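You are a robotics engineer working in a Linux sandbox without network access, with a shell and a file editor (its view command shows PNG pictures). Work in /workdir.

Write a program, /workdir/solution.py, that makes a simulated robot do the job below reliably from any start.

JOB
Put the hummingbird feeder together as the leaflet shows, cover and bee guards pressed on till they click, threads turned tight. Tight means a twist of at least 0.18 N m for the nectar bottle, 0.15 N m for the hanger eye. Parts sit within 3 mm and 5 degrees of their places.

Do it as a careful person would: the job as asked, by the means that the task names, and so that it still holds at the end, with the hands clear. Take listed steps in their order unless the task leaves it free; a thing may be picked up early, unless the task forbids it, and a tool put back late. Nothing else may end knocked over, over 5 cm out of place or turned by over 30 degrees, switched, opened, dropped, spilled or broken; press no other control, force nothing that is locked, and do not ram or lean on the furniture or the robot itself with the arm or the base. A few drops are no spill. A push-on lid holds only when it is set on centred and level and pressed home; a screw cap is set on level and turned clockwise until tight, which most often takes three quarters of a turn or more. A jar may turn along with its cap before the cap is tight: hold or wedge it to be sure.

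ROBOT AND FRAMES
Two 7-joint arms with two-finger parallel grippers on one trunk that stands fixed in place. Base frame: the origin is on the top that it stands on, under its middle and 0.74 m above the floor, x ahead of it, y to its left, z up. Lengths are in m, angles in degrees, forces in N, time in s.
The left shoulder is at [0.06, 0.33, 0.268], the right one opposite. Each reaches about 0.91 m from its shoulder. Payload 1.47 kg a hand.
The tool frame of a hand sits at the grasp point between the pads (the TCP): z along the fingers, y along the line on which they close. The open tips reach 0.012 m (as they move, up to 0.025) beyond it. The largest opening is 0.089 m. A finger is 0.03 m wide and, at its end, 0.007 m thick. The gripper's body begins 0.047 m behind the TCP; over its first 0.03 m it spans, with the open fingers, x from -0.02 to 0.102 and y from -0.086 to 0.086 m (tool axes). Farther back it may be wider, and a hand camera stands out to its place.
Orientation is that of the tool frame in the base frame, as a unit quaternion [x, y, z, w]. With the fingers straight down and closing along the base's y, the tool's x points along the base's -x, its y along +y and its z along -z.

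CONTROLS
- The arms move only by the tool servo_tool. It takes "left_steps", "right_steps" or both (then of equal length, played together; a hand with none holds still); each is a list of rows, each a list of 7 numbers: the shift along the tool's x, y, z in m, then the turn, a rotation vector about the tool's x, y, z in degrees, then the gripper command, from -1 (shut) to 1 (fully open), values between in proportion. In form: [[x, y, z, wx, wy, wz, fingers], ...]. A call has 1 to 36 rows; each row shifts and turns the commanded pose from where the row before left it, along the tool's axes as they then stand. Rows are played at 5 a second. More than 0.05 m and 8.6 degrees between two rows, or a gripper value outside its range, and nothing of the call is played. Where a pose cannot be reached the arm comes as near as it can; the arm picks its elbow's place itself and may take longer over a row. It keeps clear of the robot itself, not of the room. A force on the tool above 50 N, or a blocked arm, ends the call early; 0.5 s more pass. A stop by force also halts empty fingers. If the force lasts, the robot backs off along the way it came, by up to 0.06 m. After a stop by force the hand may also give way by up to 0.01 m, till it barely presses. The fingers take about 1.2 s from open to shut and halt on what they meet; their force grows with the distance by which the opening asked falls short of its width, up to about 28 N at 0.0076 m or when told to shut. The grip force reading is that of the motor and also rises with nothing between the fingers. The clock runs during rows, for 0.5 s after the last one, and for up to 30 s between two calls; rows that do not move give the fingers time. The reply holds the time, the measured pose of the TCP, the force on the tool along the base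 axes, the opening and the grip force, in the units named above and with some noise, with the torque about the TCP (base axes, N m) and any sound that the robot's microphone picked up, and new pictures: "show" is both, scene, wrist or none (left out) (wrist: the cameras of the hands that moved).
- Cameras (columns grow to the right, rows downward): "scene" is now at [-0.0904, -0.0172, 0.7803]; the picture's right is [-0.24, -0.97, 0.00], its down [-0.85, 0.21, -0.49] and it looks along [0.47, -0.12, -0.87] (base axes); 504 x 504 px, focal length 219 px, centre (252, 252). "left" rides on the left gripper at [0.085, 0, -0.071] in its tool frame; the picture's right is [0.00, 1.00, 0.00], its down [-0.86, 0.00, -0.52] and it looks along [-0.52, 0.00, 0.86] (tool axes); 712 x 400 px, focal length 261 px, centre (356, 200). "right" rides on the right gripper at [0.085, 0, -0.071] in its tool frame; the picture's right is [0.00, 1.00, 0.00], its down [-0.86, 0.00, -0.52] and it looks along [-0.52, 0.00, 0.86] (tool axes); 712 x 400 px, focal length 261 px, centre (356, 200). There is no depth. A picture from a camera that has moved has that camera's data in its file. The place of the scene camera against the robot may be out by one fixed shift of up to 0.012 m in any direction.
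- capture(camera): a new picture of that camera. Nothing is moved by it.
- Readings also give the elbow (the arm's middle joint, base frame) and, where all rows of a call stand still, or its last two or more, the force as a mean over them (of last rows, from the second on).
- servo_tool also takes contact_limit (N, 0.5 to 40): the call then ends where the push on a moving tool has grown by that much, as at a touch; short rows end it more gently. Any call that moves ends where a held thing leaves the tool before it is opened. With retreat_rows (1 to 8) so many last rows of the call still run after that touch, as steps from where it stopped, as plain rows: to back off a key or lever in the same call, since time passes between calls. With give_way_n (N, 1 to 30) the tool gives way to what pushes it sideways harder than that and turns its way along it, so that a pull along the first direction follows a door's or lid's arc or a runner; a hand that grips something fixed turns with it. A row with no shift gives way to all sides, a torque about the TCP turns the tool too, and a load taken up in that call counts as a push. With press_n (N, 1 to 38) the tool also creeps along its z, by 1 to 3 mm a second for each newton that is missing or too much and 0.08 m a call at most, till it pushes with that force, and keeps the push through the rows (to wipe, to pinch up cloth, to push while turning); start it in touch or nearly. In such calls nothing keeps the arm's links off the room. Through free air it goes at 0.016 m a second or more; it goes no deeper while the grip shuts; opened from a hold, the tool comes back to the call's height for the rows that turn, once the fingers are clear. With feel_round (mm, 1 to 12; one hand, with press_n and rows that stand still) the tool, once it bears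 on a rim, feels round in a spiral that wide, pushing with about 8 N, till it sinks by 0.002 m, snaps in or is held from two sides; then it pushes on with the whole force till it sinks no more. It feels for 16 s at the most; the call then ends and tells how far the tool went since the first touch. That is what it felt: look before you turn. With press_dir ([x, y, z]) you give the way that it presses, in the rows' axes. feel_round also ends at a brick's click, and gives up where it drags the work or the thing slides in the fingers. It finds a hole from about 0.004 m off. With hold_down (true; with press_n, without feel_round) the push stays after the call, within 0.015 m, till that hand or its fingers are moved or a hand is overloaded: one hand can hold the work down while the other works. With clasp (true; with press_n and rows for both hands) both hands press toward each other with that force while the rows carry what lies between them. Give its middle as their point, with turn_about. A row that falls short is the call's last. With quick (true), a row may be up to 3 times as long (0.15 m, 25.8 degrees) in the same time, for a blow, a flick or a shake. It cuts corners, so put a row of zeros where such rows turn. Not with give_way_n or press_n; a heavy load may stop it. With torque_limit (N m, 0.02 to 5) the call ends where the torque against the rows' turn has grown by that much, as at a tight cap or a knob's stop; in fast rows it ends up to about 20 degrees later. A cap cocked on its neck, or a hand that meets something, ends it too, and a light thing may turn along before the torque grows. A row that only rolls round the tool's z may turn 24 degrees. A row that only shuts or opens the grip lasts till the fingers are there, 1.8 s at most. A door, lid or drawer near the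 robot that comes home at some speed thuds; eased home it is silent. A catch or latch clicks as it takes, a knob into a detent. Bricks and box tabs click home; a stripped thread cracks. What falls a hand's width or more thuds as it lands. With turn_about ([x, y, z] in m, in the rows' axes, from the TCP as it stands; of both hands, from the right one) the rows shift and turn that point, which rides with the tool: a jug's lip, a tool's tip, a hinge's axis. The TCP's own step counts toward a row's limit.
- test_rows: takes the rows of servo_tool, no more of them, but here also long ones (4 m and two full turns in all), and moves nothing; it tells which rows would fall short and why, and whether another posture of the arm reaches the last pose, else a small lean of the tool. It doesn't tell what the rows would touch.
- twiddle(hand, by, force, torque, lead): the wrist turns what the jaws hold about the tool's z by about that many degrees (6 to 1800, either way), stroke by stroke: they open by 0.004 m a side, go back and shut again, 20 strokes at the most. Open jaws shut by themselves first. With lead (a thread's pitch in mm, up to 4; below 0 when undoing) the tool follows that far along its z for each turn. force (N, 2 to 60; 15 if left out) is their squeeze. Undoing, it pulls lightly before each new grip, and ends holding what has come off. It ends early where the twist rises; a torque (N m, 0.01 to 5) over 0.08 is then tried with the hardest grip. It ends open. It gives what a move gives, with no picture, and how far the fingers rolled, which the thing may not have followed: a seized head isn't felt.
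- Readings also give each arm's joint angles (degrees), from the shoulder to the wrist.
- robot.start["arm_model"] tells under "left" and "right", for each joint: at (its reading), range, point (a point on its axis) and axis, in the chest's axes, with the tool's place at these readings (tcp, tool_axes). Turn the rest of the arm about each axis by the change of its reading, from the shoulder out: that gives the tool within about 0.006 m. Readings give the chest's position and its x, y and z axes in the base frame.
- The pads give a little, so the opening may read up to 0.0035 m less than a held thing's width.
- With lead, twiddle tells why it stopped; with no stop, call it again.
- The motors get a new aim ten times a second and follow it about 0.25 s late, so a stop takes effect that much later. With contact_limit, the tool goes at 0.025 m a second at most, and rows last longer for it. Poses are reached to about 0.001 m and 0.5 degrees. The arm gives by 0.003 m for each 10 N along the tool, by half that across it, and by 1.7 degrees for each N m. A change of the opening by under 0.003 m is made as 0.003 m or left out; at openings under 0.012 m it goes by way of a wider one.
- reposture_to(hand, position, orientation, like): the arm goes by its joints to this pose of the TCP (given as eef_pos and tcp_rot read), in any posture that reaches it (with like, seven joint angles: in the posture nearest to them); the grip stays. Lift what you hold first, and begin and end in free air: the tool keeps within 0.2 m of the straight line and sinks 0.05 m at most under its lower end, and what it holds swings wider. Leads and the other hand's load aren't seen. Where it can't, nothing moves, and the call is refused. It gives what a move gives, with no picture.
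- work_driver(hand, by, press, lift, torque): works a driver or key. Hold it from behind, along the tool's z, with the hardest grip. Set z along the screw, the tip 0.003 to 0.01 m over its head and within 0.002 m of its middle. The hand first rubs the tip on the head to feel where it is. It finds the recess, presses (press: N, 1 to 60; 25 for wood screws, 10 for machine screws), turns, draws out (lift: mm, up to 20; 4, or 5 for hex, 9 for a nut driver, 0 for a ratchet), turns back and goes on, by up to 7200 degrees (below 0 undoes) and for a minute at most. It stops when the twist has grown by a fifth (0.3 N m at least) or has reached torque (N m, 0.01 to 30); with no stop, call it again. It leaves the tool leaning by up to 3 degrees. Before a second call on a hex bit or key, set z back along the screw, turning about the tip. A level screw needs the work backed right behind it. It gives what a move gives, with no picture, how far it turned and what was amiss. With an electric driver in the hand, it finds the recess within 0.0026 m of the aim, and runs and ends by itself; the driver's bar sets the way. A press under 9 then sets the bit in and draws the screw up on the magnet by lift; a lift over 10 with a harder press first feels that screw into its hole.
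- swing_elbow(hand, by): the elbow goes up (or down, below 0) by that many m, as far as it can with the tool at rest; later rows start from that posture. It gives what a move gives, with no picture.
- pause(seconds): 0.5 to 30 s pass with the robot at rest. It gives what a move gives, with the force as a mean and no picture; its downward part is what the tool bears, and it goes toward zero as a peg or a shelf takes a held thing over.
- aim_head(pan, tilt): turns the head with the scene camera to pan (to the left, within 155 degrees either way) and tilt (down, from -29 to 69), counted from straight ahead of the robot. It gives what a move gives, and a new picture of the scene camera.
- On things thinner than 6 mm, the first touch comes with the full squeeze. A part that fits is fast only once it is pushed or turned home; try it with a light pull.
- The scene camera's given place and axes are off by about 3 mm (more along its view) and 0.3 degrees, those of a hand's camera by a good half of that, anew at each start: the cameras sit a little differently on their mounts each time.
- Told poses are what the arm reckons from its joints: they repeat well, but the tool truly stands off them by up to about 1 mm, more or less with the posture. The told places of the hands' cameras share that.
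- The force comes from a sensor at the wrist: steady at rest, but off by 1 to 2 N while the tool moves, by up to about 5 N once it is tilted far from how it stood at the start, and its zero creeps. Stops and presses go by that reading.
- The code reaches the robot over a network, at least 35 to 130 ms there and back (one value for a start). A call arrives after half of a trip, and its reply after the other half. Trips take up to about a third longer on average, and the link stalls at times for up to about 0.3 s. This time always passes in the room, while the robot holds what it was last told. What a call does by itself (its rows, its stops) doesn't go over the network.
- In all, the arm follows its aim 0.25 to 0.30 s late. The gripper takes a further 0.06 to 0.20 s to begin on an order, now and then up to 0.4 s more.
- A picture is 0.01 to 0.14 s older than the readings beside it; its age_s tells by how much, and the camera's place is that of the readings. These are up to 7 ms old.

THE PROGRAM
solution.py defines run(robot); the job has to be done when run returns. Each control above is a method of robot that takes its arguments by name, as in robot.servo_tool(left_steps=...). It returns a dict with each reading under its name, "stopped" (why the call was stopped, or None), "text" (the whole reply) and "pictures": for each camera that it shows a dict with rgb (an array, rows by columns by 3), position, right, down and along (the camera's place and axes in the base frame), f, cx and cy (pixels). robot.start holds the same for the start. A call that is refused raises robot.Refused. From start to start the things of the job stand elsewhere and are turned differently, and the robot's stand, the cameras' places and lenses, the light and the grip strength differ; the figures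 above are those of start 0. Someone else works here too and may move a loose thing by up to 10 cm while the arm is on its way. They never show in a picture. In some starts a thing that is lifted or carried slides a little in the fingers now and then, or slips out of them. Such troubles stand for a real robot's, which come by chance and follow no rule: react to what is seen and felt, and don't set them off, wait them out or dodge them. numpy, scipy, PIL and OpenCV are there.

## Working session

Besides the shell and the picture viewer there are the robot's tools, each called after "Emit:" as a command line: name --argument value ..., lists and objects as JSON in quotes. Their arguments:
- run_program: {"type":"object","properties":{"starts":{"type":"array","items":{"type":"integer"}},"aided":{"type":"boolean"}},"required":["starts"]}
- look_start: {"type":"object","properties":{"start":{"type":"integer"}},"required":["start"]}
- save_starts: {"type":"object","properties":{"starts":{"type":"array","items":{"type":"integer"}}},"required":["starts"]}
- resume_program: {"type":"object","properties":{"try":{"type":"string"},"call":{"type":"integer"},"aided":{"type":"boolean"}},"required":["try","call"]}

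Start 0 reads:
t: 0.0
left_eef_pos: [0.3887, 0.0462, 0.2806]
left_tcp_rot: [0.0, 1.0, 0.0, 0.0]
left_wrist_force: [0.0, 0.0, 0.0]
left_ft_torque: [0.0, 0.0, 0.0]
left_gripper_width: 0.0888
left_grasp_force: 0.1
left_joint angles: [40.2, -8.4, 0.6, 117.4, 0.1, 71.0, -139.3]
left_elbow: [0.067, 0.324, 0.5659]
right_eef_pos: [0.4254, -0.419, 0.2435]
right_tcp_rot: [-0.002, 1.0, -0.001, 0.0]
right_wrist_force: [0.0, 0.0, 0.0]
right_ft_torque: [0.0, 0.0, 0.0]
right_gripper_width: 0.0888
right_grasp_force: 0.1
right_joint angles: [-60.7, -25.5, 41.2, 132.6, 17.7, 68.1, 150.7]
right_elbow: [0.0461, -0.234, 0.5501]
chest position: [0.0001, 0.0001, 0.2678]
chest axes: [[1.0, 0.0, 0.0], [0.0, 1.0, 0.0], [0.0, 0.0, 1.0]]
head pan, tilt: [-13.9, 60.7]
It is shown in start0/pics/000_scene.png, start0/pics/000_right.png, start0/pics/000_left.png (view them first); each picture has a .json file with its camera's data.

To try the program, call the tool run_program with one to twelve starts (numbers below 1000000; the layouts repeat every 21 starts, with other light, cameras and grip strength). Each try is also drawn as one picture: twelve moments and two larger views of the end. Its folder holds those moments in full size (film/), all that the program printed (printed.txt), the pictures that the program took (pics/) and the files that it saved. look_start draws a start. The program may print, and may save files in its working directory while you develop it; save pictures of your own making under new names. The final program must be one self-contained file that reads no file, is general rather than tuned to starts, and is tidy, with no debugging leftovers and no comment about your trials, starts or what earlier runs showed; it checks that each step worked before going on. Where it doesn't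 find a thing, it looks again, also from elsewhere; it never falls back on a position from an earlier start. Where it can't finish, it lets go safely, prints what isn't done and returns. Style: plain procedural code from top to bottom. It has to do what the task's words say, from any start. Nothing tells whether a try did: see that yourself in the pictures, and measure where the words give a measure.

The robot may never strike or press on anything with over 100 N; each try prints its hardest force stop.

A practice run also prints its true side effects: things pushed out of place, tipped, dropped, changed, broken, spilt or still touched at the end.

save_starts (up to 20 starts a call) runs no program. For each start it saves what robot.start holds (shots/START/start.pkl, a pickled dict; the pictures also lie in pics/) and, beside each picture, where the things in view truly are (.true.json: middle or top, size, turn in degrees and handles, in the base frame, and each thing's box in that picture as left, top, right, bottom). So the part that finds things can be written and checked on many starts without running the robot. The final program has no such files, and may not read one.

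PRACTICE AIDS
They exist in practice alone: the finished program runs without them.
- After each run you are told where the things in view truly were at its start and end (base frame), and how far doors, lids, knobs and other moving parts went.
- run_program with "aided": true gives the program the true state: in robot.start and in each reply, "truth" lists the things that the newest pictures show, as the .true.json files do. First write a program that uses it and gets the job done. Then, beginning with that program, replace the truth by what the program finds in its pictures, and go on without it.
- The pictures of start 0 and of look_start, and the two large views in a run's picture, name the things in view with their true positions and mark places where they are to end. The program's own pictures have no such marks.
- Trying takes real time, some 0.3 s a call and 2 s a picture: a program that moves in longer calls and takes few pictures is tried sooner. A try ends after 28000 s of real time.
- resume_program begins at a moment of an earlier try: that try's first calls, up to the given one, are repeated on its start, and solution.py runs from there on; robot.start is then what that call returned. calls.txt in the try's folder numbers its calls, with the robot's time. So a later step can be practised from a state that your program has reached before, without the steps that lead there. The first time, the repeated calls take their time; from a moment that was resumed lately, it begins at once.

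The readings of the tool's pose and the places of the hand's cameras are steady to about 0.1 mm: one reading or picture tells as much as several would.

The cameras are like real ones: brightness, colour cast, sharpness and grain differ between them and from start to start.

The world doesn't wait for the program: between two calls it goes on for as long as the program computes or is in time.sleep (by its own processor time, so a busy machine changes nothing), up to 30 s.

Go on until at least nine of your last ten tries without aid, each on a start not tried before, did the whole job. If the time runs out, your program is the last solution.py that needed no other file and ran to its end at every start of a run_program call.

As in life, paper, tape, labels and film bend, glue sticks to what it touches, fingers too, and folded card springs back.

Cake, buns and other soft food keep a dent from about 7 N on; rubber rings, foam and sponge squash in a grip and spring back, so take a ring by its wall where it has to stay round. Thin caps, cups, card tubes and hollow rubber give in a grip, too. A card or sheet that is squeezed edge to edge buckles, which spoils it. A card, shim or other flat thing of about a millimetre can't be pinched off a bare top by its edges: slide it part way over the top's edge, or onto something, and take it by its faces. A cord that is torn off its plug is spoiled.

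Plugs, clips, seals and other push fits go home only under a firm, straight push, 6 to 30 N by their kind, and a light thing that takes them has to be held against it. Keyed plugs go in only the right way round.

```bash
cd /workdir; ls -laR . | head -50; cat start0/pics/*.json; nproc; free -g; python3 --version
```

```text
.:
total 16
drwxr-xr-x  4 agent agent 4096 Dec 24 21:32 .
drwxr-xr-x 22 root  root  4096 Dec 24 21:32 ..
drwxr-xr-x  2 agent agent 4096 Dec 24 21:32 pics
drwxr-xr-x  3 agent agent 4096 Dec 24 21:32 start0

./pics:
total 8
drwxr-xr-x 2 agent agent 4096 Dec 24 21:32 .
drwxr-xr-x 4 agent agent 4096 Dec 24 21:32 ..

./start0:
total 12
drwxr-xr-x 3 agent agent 4096 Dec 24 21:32 .
drwxr-xr-x 4 agent agent 4096 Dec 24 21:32 ..
drwxr-xr-x 2 agent agent 4096 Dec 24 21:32 pics

./start0/pics:
total 1128
drwxr-xr-x 2 agent agent   4096 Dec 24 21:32 .
drwxr-xr-x 3 agent agent   4096 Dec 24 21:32 ..
-rw-r--r-- 1 agent agent    194 Jan  1  1970 000_left.json
-rw-r--r-- 1 agent agent 390186 Jan  1  1970 000_left.png
-rw-r--r-- 1 agent agent    197 Jan  1  1970 000_right.json
-rw-r--r-- 1 agent agent 344326 Jan  1  1970 000_right.png
-rw-r--r-- 1 agent agent    198 Jan  1  1970 000_scene.json
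-rw-r--r-- 1 agent agent 390408 Jan  1  1970 000_scene.png
{"position": [0.304, 0.0453, 0.3523], "right": [-0.0006, 1.0, 0.0004], "down": [0.8562, 0.0003, 0.5165], "along": [0.5165, 0.0006, -0.8562], "f": 261.2, "cx": 356.0, "cy": 200.0, "age_s": 0.129}{"position": [0.3398, -0.4189, 0.3137], "right": [-0.0035, 1.0, -0.0005], "down": [0.8565, 0.0033, 0.5161], "along": [0.5161, 0.0014, -0.8565], "f": 261.2, "cx": 356.0, "cy": 200.0, "age_s": 0.113}{"position": [-0.0904, -0.0172, 0.7803], "right": [-0.24, -0.9708, 0.0], "down": [-0.8466, 0.2093, -0.4893], "along": [0.475, -0.1174, -0.8721], "f": 218.8, "cx": 252.0, "cy": 252.0, "age_s": 0.131}2
               total        used        free      shared  buff/cache   available
Mem:               3           0           3           0           0           3
Swap:              0           0           0
Python 3.13.15
```

View /workdir/start0/pics/000_scene.png

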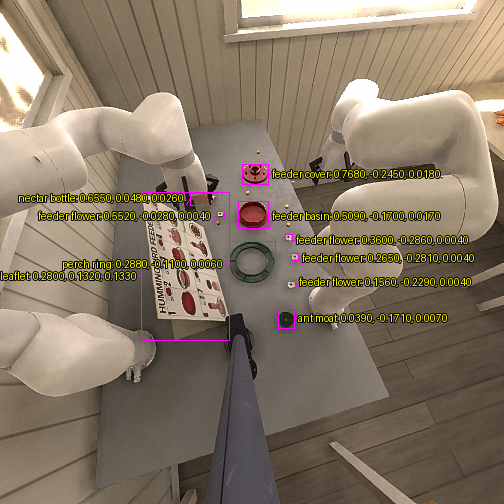

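View /workdir/start0/pics/000_right.png

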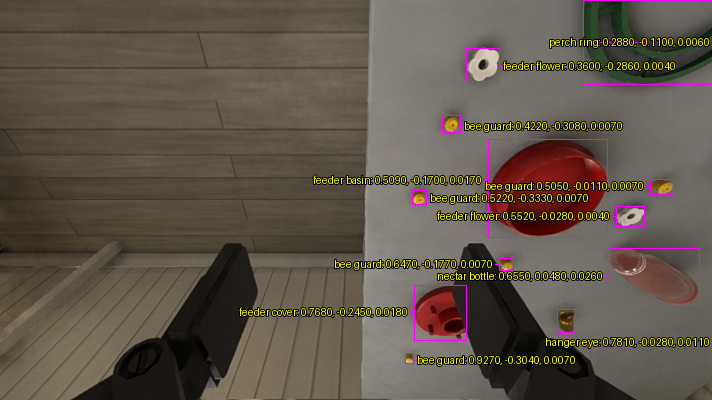

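View /workdir/start0/pics/000_left.png

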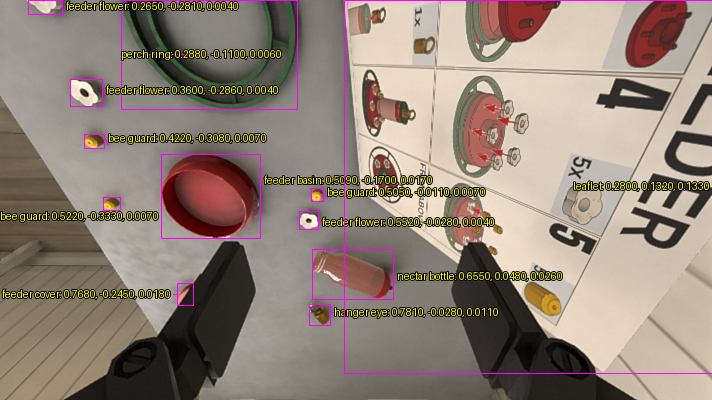

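Emit:
save_starts --starts '[0,1,2,3,4,5,6,7,8,9,10,11,12,13,14,15,16,17,18,19]'

```text
shots/0: start.pkl, pics/000_scene.true.json, pics/000_right.true.json, pics/000_left.true.json
shots/1: start.pkl, pics/000_scene.true.json, pics/000_right.true.json, pics/000_left.true.json
shots/2: start.pkl, pics/000_scene.true.json, pics/000_right.true.json, pics/000_left.true.json
shots/3: start.pkl, pics/000_scene.true.json, pics/000_right.true.json, pics/000_left.true.json
shots/4: start.pkl, pics/000_scene.true.json, pics/000_right.true.json, pics/000_left.true.json
shots/5: start.pkl, pics/000_scene.true.json, pics/000_right.true.json, pics/000_left.true.json
shots/6: start.pkl, pics/000_scene.true.json, pics/000_right.true.json, pics/000_left.true.json
shots/7: start.pkl, pics/000_scene.true.json, pics/000_right.true.json, pics/000_left.true.json
shots/8: start.pkl, pics/000_scene.true.json, pics/000_right.true.json, pics/000_left.true.json
shots/9: start.pkl, pics/000_scene.true.json, pics/000_right.true.json, pics/000_left.true.json
shots/10: start.pkl, pics/000_scene.true.json, pics/000_right.true.json, pics/000_left.true.json
shots/11: start.pkl, pics/000_scene.true.json, pics/000_right.true.json, pics/000_left.true.json
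shots/12: start.pkl, pics/000_scene.true.json, pics/000_right.true.json, pics/000_left.true.json
shots/13: start.pkl, pics/000_scene.true.json, pics/000_right.true.json, pics/000_left.true.json
shots/14: start.pkl, pics/000_scene.true.json, pics/000_right.true.json, pics/000_left.true.json
shots/15: start.pkl, pics/000_scene.true.json, pics/000_right.true.json, pics/000_left.true.json
shots/16: start.pkl, pics/000_scene.true.json, pics/000_right.true.json, pics/000_left.true.json
shots/17: start.pkl, pics/000_scene.true.json, pics/000_right.true.json, pics/000_left.true.json
shots/18: start.pkl, pics/000_scene.true.json, pics/000_right.true.json, pics/000_left.true.json
shots/19: start.pkl, pics/000_scene.true.json, pics/000_right.true.json, pics/000_left.true.json
```

Emit:
look_start --start 1

```text
t: 0.0
left_eef_pos: [0.4443, 0.1303, 0.2423]
left_tcp_rot: [0.0, 1.0, 0.0, 0.0]
left_wrist_force: [0.0, 0.0, 0.0]
left_ft_torque: [0.0, 0.0, 0.0]
left_gripper_width: 0.0888
left_grasp_force: 0.1
left_joint angles: [42.0, -7.6, -13.9, 122.7, -2.0, 64.7, -150.9]
left_elbow: [0.0771, 0.3322, 0.565]
right_eef_pos: [0.5496, -0.3296, 0.2424]
right_tcp_rot: [0.0, 1.0, 0.0, 0.0]
right_wrist_force: [0.0, 0.0, 0.0]
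right_ft_torque: [0.0, 0.0, 0.0]
right_gripper_width: 0.0888
right_grasp_force: 0.0
right_joint angles: [-73.5, 50.3, 99.3, 107.0, -49.5, 86.1, -144.6]
right_elbow: [0.1719, -0.526, 0.4621]
chest position: [0.0001, -0.0001, 0.2682]
chest axes: [[1.0, 0.0, 0.0], [0.0, 1.0, 0.0], [0.0, 0.0, 1.0]]
head pan, tilt: [-6.8, 65.4]
pictures: runs/002_start1/pics/000_scene.png, runs/002_start1/pics/000_right.png, runs/002_start1/pics/000_left.png
```

```bash
cd /workdir; ls shots/0 shots/0/pics; cat shots/0/pics/000_scene.true.json; echo; cat shots/0/pics/000_right.true.json; echo; python3 -c "
import pickle
s=pickle.load(open('shots/0/start.pkl','rb'))
for k,v in s.items():
    if k=='pictures': print({c:list(p.keys()) for c,p in v.items()})
    else: print(k, v)
"; pip list 2>/dev/null
```

```text
shots/0:
pics
start.pkl

shots/0/pics:
000_left.json
000_left.png
000_left.true.json
000_right.json
000_right.png
000_right.true.json
000_scene.json
000_scene.png
000_scene.true.json
{"time_s": 0.0, "things": [{"name": "feeder basin", "centre": [0.509, -0.17, 0.017], "size": [0.134, 0.134, 0.034], "yaw": 33.0, "tilt": 0, "foot_top_z": [0.0, 0.034], "box": [238, 201, 268, 228]}, {"name": "perch ring", "centre": [0.288, -0.11, 0.006], "size": [0.181, 0.181, 0.012], "yaw": -87.0, "tilt": 0, "foot_top_z": [0.0, 0.012], "box": [229, 241, 275, 283]}, {"name": "feeder flower", "centre": [0.156, -0.229, 0.004], "size": [0.029, 0.028, 0.008], "yaw": 169.0, "tilt": 0, "foot_top_z": [0.0, 0.008], "box": [287, 281, 295, 289]}, {"name": "feeder flower", "centre": [0.36, -0.286, 0.004], "size": [0.029, 0.028, 0.008], "yaw": 151.0, "tilt": 0, "foot_top_z": [0.0, 0.008], "box": [285, 234, 292, 241]}, {"name": "feeder flower", "centre": [0.265, -0.281, 0.004], "size": [0.029, 0.028, 0.008], "yaw": 80.0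, "tilt": 0, "foot_top_z": [0.0, 0.008], "box": [291, 253, 298, 260]}, {"name": "feeder flower", "centre": [0.552, -0.028, 0.004], "size": [0.029, 0.028, 0.008], "yaw": 5.0, "tilt": 0, "foot_top_z": [0.0, 0.008], "box": [217, 211, 224, 217]}, {"name": "ant moat", "centre": [0.039, -0.171, 0.007], "size": [0.054, 0.054, 0.014], "yaw": -146.0, "tilt": 0, "foot_top_z": [0.0, 0.014], "box": [278, 311, 294, 328]}, {"name": "feeder cover", "centre": [0.768, -0.245, 0.018], "size": [0.13, 0.13, 0.036], "yaw": 148.0, "tilt": 0, "foot_top_z": [0.0, 0.036], "box": [242, 164, 268, 184]}, {"name": "bee guard", "centre": [0.422, -0.308, 0.007], "size": [0.016, 0.016, 0.014], "yaw": 10.0, "tilt": 0, "foot_top_z": [0.0, 0.014]}, {"name": "bee guard", "centre": [0.505, -0.011, 0.007], "size": [0.016, 0.016, 0.014], "yaw": 177.0, "tilt": 0, "foot_top_z": [0.0, 0.014]}, {"name": "bee guard", "centre": [0.927, -0.304, 0.007], "size": [0.016, 0.016, 0.014], "yaw": -139.0, "tilt": 0, "foot_top_z": [0.0, 0.014]}, {"name": "bee guard", "centre": [0.647, -0.177, 0.007], "size": [0.016, 0.016, 0.014], "yaw": 167.0, "tilt": 0, "foot_top_z": [0.0, 0.014]}, {"name": "bee guard", "centre": [0.522, -0.333, 0.007], "size": [0.016, 0.016, 0.014], "yaw": -23.0, "tilt": 0, "foot_top_z": [0.0, 0.014]}, {"name": "nectar bottle", "centre": [0.655, 0.048, 0.026], "size": [0.052, 0.052, 0.151], "yaw": -119.0, "tilt": 90, "foot_top_z": [0.0, 0.052], "box": [190, 193, 217, 205]}, {"name": "hanger eye", "centre": [0.781, -0.028, 0.011], "size": [0.031, 0.022, 0.054], "yaw": -66.0, "tilt": 90, "foot_top_z": [0.0, 0.022]}, {"name": "leaflet", "centre": [0.28, 0.132, 0.133], "size": [0.42, 0.193, 0.265], "yaw": 5.0, "tilt": 0, "foot_top_z": [0.0, 0.265], "box": [141, 192, 229, 340]}]}
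{"time_s": 0.0, "things": [{"name": "feeder basin", "centre": [0.509, -0.17, 0.017], "size": [0.134, 0.134, 0.034], "yaw": 33.0, "tilt": 0, "foot_top_z": [0.0, 0.034], "box": [488, 139, 607, 237]}, {"name": "perch ring", "centre": [0.288, -0.11, 0.006], "size": [0.181, 0.181, 0.012], "yaw": -87.0, "tilt": 0, "foot_top_z": [0.0, 0.012], "box": [583, 0, 712, 84]}, {"name": "feeder flower", "centre": [0.156, -0.229, 0.004], "size": [0.029, 0.028, 0.008], "yaw": 169.0, "tilt": 0, "foot_top_z": [0.0, 0.008]}, {"name": "feeder flower", "centre": [0.36, -0.286, 0.004], "size": [0.029, 0.028, 0.008], "yaw": 151.0, "tilt": 0, "foot_top_z": [0.0, 0.008], "box": [466, 48, 499, 81]}, {"name": "feeder flower", "centre": [0.265, -0.281, 0.004], "size": [0.029, 0.028, 0.008], "yaw": 80.0, "tilt": 0, "foot_top_z": [0.0, 0.008]}, {"name": "feeder flower", "centre": [0.552, -0.028, 0.004], "size": [0.029, 0.028, 0.008], "yaw": 5.0, "tilt": 0, "foot_top_z": [0.0, 0.008], "box": [616, 206, 644, 226]}, {"name": "ant moat", "centre": [0.039, -0.171, 0.007], "size": [0.054, 0.054, 0.014], "yaw": -146.0, "tilt": 0, "foot_top_z": [0.0, 0.014]}, {"name": "feeder cover", "centre": [0.768, -0.245, 0.018], "size": [0.13, 0.13, 0.036], "yaw": 148.0, "tilt": 0, "foot_top_z": [0.0, 0.036], "box": [414, 285, 466, 340]}, {"name": "bee guard", "centre": [0.422, -0.308, 0.007], "size": [0.016, 0.016, 0.014], "yaw": 10.0, "tilt": 0, "foot_top_z": [0.0, 0.014], "box": [442, 115, 460, 132]}, {"name": "bee guard", "centre": [0.505, -0.011, 0.007], "size": [0.016, 0.016, 0.014], "yaw": 177.0, "tilt": 0, "foot_top_z": [0.0, 0.014], "box": [650, 179, 673, 194]}, {"name": "bee guard", "centre": [0.927, -0.304, 0.007], "size": [0.016, 0.016, 0.014], "yaw": -139.0, "tilt": 0, "foot_top_z": [0.0, 0.014], "box": [405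, 353, 413, 363]}, {"name": "bee guard", "centre": [0.647, -0.177, 0.007], "size": [0.016, 0.016, 0.014], "yaw": 167.0, "tilt": 0, "foot_top_z": [0.0, 0.014], "box": [499, 258, 513, 270]}, {"name": "bee guard", "centre": [0.522, -0.333, 0.007], "size": [0.016, 0.016, 0.014], "yaw": -23.0, "tilt": 0, "foot_top_z": [0.0, 0.014], "box": [412, 190, 426, 204]}, {"name": "nectar bottle", "centre": [0.655, 0.048, 0.026], "size": [0.052, 0.052, 0.151], "yaw": -119.0, "tilt": 90, "foot_top_z": [0.0, 0.052], "box": [609, 248, 699, 305]}, {"name": "hanger eye", "centre": [0.781, -0.028, 0.011], "size": [0.031, 0.022, 0.054], "yaw": -66.0, "tilt": 90, "foot_top_z": [0.0, 0.022], "box": [557, 309, 575, 332]}, {"name": "leaflet", "centre": [0.28, 0.132, 0.133], "size": [0.42, 0.193, 0.265], "yaw": 5.0, "tilt": 0, "foot_top_z": [0.0, 0.265]}]}
stopped None
text t: 0.0
left_eef_pos: [0.3887, 0.0462, 0.2806]
left_tcp_rot: [0.0, 1.0, 0.0, 0.0]
left_wrist_force: [0.0, 0.0, 0.0]
left_ft_torque: [0.0, 0.0, 0.0]
left_gripper_width: 0.0888
left_grasp_force: 0.1
left_joint angles: [40.2, -8.4, 0.6, 117.4, 0.1, 71.0, -139.3]
left_elbow: [0.067, 0.324, 0.5659]
right_eef_pos: [0.4254, -0.419, 0.2435]
right_tcp_rot: [-0.002, 1.0, -0.001, 0.0]
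right_wrist_force: [0.0, 0.0, 0.0]
right_ft_torque: [0.0, 0.0, 0.0]
right_gripper_width: 0.0888
right_grasp_force: 0.1
right_joint angles: [-60.7, -25.5, 41.2, 132.6, 17.7, 68.1, 150.7]
right_elbow: [0.0461, -0.234, 0.5501]
chest position: [0.0001, 0.0001, 0.2678]
chest axes: [[1.0, 0.0, 0.0], [0.0, 1.0, 0.0], [0.0, 0.0, 1.0]]
head pan, tilt: [-13.9, 60.7]
t 0.0
left_eef_pos [0.3887, 0.0462, 0.2806]
left_tcp_rot [0.0, 1.0, 0.0, 0.0]
left_wrist_force [0.0, 0.0, 0.0]
left_ft_torque [0.0, 0.0, 0.0]
left_gripper_width 0.0888
left_grasp_force 0.1
left_joint angles [40.2, -8.4, 0.6, 117.4, 0.1, 71.0, -139.3]
left_elbow [0.067, 0.324, 0.5659]
right_eef_pos [0.4254, -0.419, 0.2435]
right_tcp_rot [-0.002, 1.0, -0.001, 0.0]
right_wrist_force [0.0, 0.0, 0.0]
right_ft_torque [0.0, 0.0, 0.0]
right_gripper_width 0.0888
right_grasp_force 0.1
right_joint angles [-60.7, -25.5, 41.2, 132.6, 17.7, 68.1, 150.7]
right_elbow [0.0461, -0.234, 0.5501]
chest position [0.0001, 0.0001, 0.2678]
chest axes [[1.0, 0.0, 0.0], [0.0, 1.0, 0.0], [0.0, 0.0, 1.0]]
head pan, tilt [-13.9, 60.7]
{'scene': ['position', 'right', 'down', 'along', 'f', 'cx', 'cy', 'age_s', 'rgb'], 'right': ['position', 'right', 'down', 'along', 'f', 'cx', 'cy', 'age_s', 'rgb'], 'left': ['position', 'right', 'down', 'along', 'f', 'cx', 'cy', 'age_s', 'rgb']}
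arm_model {'left': {'at': [40.17, -8.4, 0.57, 117.39, 0.09, 70.98, -139.3], 'range': [[-175.0, 175.0], [-116.0, 118.0], [-175.0, 175.0], [-3.0, 181.0], [-175.0, 175.0], [-95.0, 178.0], [-175.0, 175.0]], 'point': [[0.06, 0.33, 0.0], [0.06, 0.33, 0.0], [0.0273, 0.3576, 0.2899], [0.0667, 0.3237, 0.2976], [0.3312, 0.096, 0.2594], [0.3312, 0.096, 0.2594], [0.3889, 0.0464, 0.1624]], 'axis': [[0.0, 0.0, -1.0], [0.6451, 0.7641, 0.0], [0.1116, -0.0942, -0.9893], [0.6525, 0.7578, 0.0014], [-0.7168, 0.6167, 0.3254], [0.6522, 0.7581, 0.0], [-0.0003, 0.0003, 1.0]], 'slides': [False, False, False, False, False, False, False], 'tcp': [0.3889, 0.0463, 0.0126], 'tool_axes': [[-1.0, 0.0001, -0.0003], [0.0001, 1.0, -0.0003], [0.0003, -0.0003, -1.0]]}, 'right': {'at': [-60.68, -25.45, 41.24, 132.59, 17.71, 68.08, 150.71], 'range': [[-175.0, 175.0], [-116.0, 118.0], [-175.0, 175.0], [-3.0, 181.0], [-175.0, 175.0], [-95.0, 178.0], [-175.0, 175.0]], 'point': [[0.06, -0.33, 0.0], [0.06, -0.33, 0.0], [-0.0017, -0.2202, 0.2646], [0.046, -0.2344, 0.2816], [0.3591, -0.3818, 0.2222], [0.3591, -0.3818, 0.2222], [0.4255, -0.4189, 0.1253]], 'axis': [[0.0, 0.0, 1.0], [0.8719, 0.4897, 0.0], [-0.2105, 0.3747, 0.903], [0.3641, 0.8872, -0.2833], [0.8104, -0.4517, -0.3731], [0.4865, 0.8737, -0.001], [-0.0003, -0.001, -1.0]], 'slides': [False, False, False, False, False, False, False], 'tcp': [0.4254, -0.419, -0.0245], 'tool_axes': [[-1.0, -0.0032, 0.0003], [-0.0032, 1.0, -0.001], [-0.0003, -0.001, -1.0]]}}
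```

View /workdir/runs/002_start1/pics/000_scene.png

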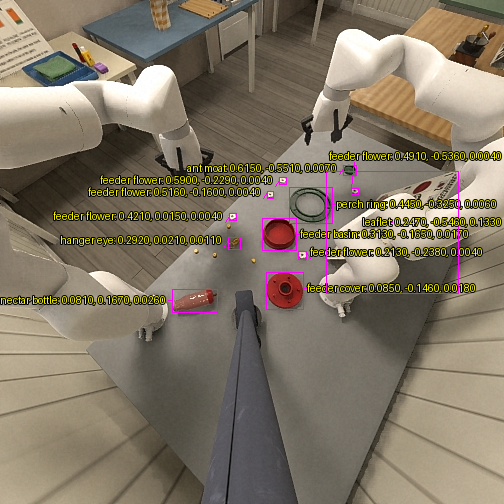

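Emit:
save_starts --starts '[20,21,22,23,24,25,26,27,28,29,30,31,32,33,34,35,36,37,38,39]'

```text
shots/20: start.pkl, pics/000_scene.true.json, pics/000_right.true.json, pics/000_left.true.json
shots/21: start.pkl, pics/000_scene.true.json, pics/000_right.true.json, pics/000_left.true.json
shots/22: start.pkl, pics/000_scene.true.json, pics/000_right.true.json, pics/000_left.true.json
shots/23: start.pkl, pics/000_scene.true.json, pics/000_right.true.json, pics/000_left.true.json
shots/24: start.pkl, pics/000_scene.true.json, pics/000_right.true.json, pics/000_left.true.json
shots/25: start.pkl, pics/000_scene.true.json, pics/000_right.true.json, pics/000_left.true.json
shots/26: start.pkl, pics/000_scene.true.json, pics/000_right.true.json, pics/000_left.true.json
shots/27: start.pkl, pics/000_scene.true.json, pics/000_right.true.json, pics/000_left.true.json
shots/28: start.pkl, pics/000_scene.true.json, pics/000_right.true.json, pics/000_left.true.json
shots/29: start.pkl, pics/000_scene.true.json, pics/000_right.true.json, pics/000_left.true.json
shots/30: start.pkl, pics/000_scene.true.json, pics/000_right.true.json, pics/000_left.true.json
shots/31: start.pkl, pics/000_scene.true.json, pics/000_right.true.json, pics/000_left.true.json
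shots/32: start.pkl, pics/000_scene.true.json, pics/000_right.true.json, pics/000_left.true.json
shots/33: start.pkl, pics/000_scene.true.json, pics/000_right.true.json, pics/000_left.true.json
shots/34: start.pkl, pics/000_scene.true.json, pics/000_right.true.json, pics/000_left.true.json
shots/35: start.pkl, pics/000_scene.true.json, pics/000_right.true.json, pics/000_left.true.json
shots/36: start.pkl, pics/000_scene.true.json, pics/000_right.true.json, pics/000_left.true.json
shots/37: start.pkl, pics/000_scene.true.json, pics/000_right.true.json, pics/000_left.true.json
shots/38: start.pkl, pics/000_scene.true.json, pics/000_right.true.json, pics/000_left.true.json
shots/39: start.pkl, pics/000_scene.true.json, pics/000_right.true.json, pics/000_left.true.json
```

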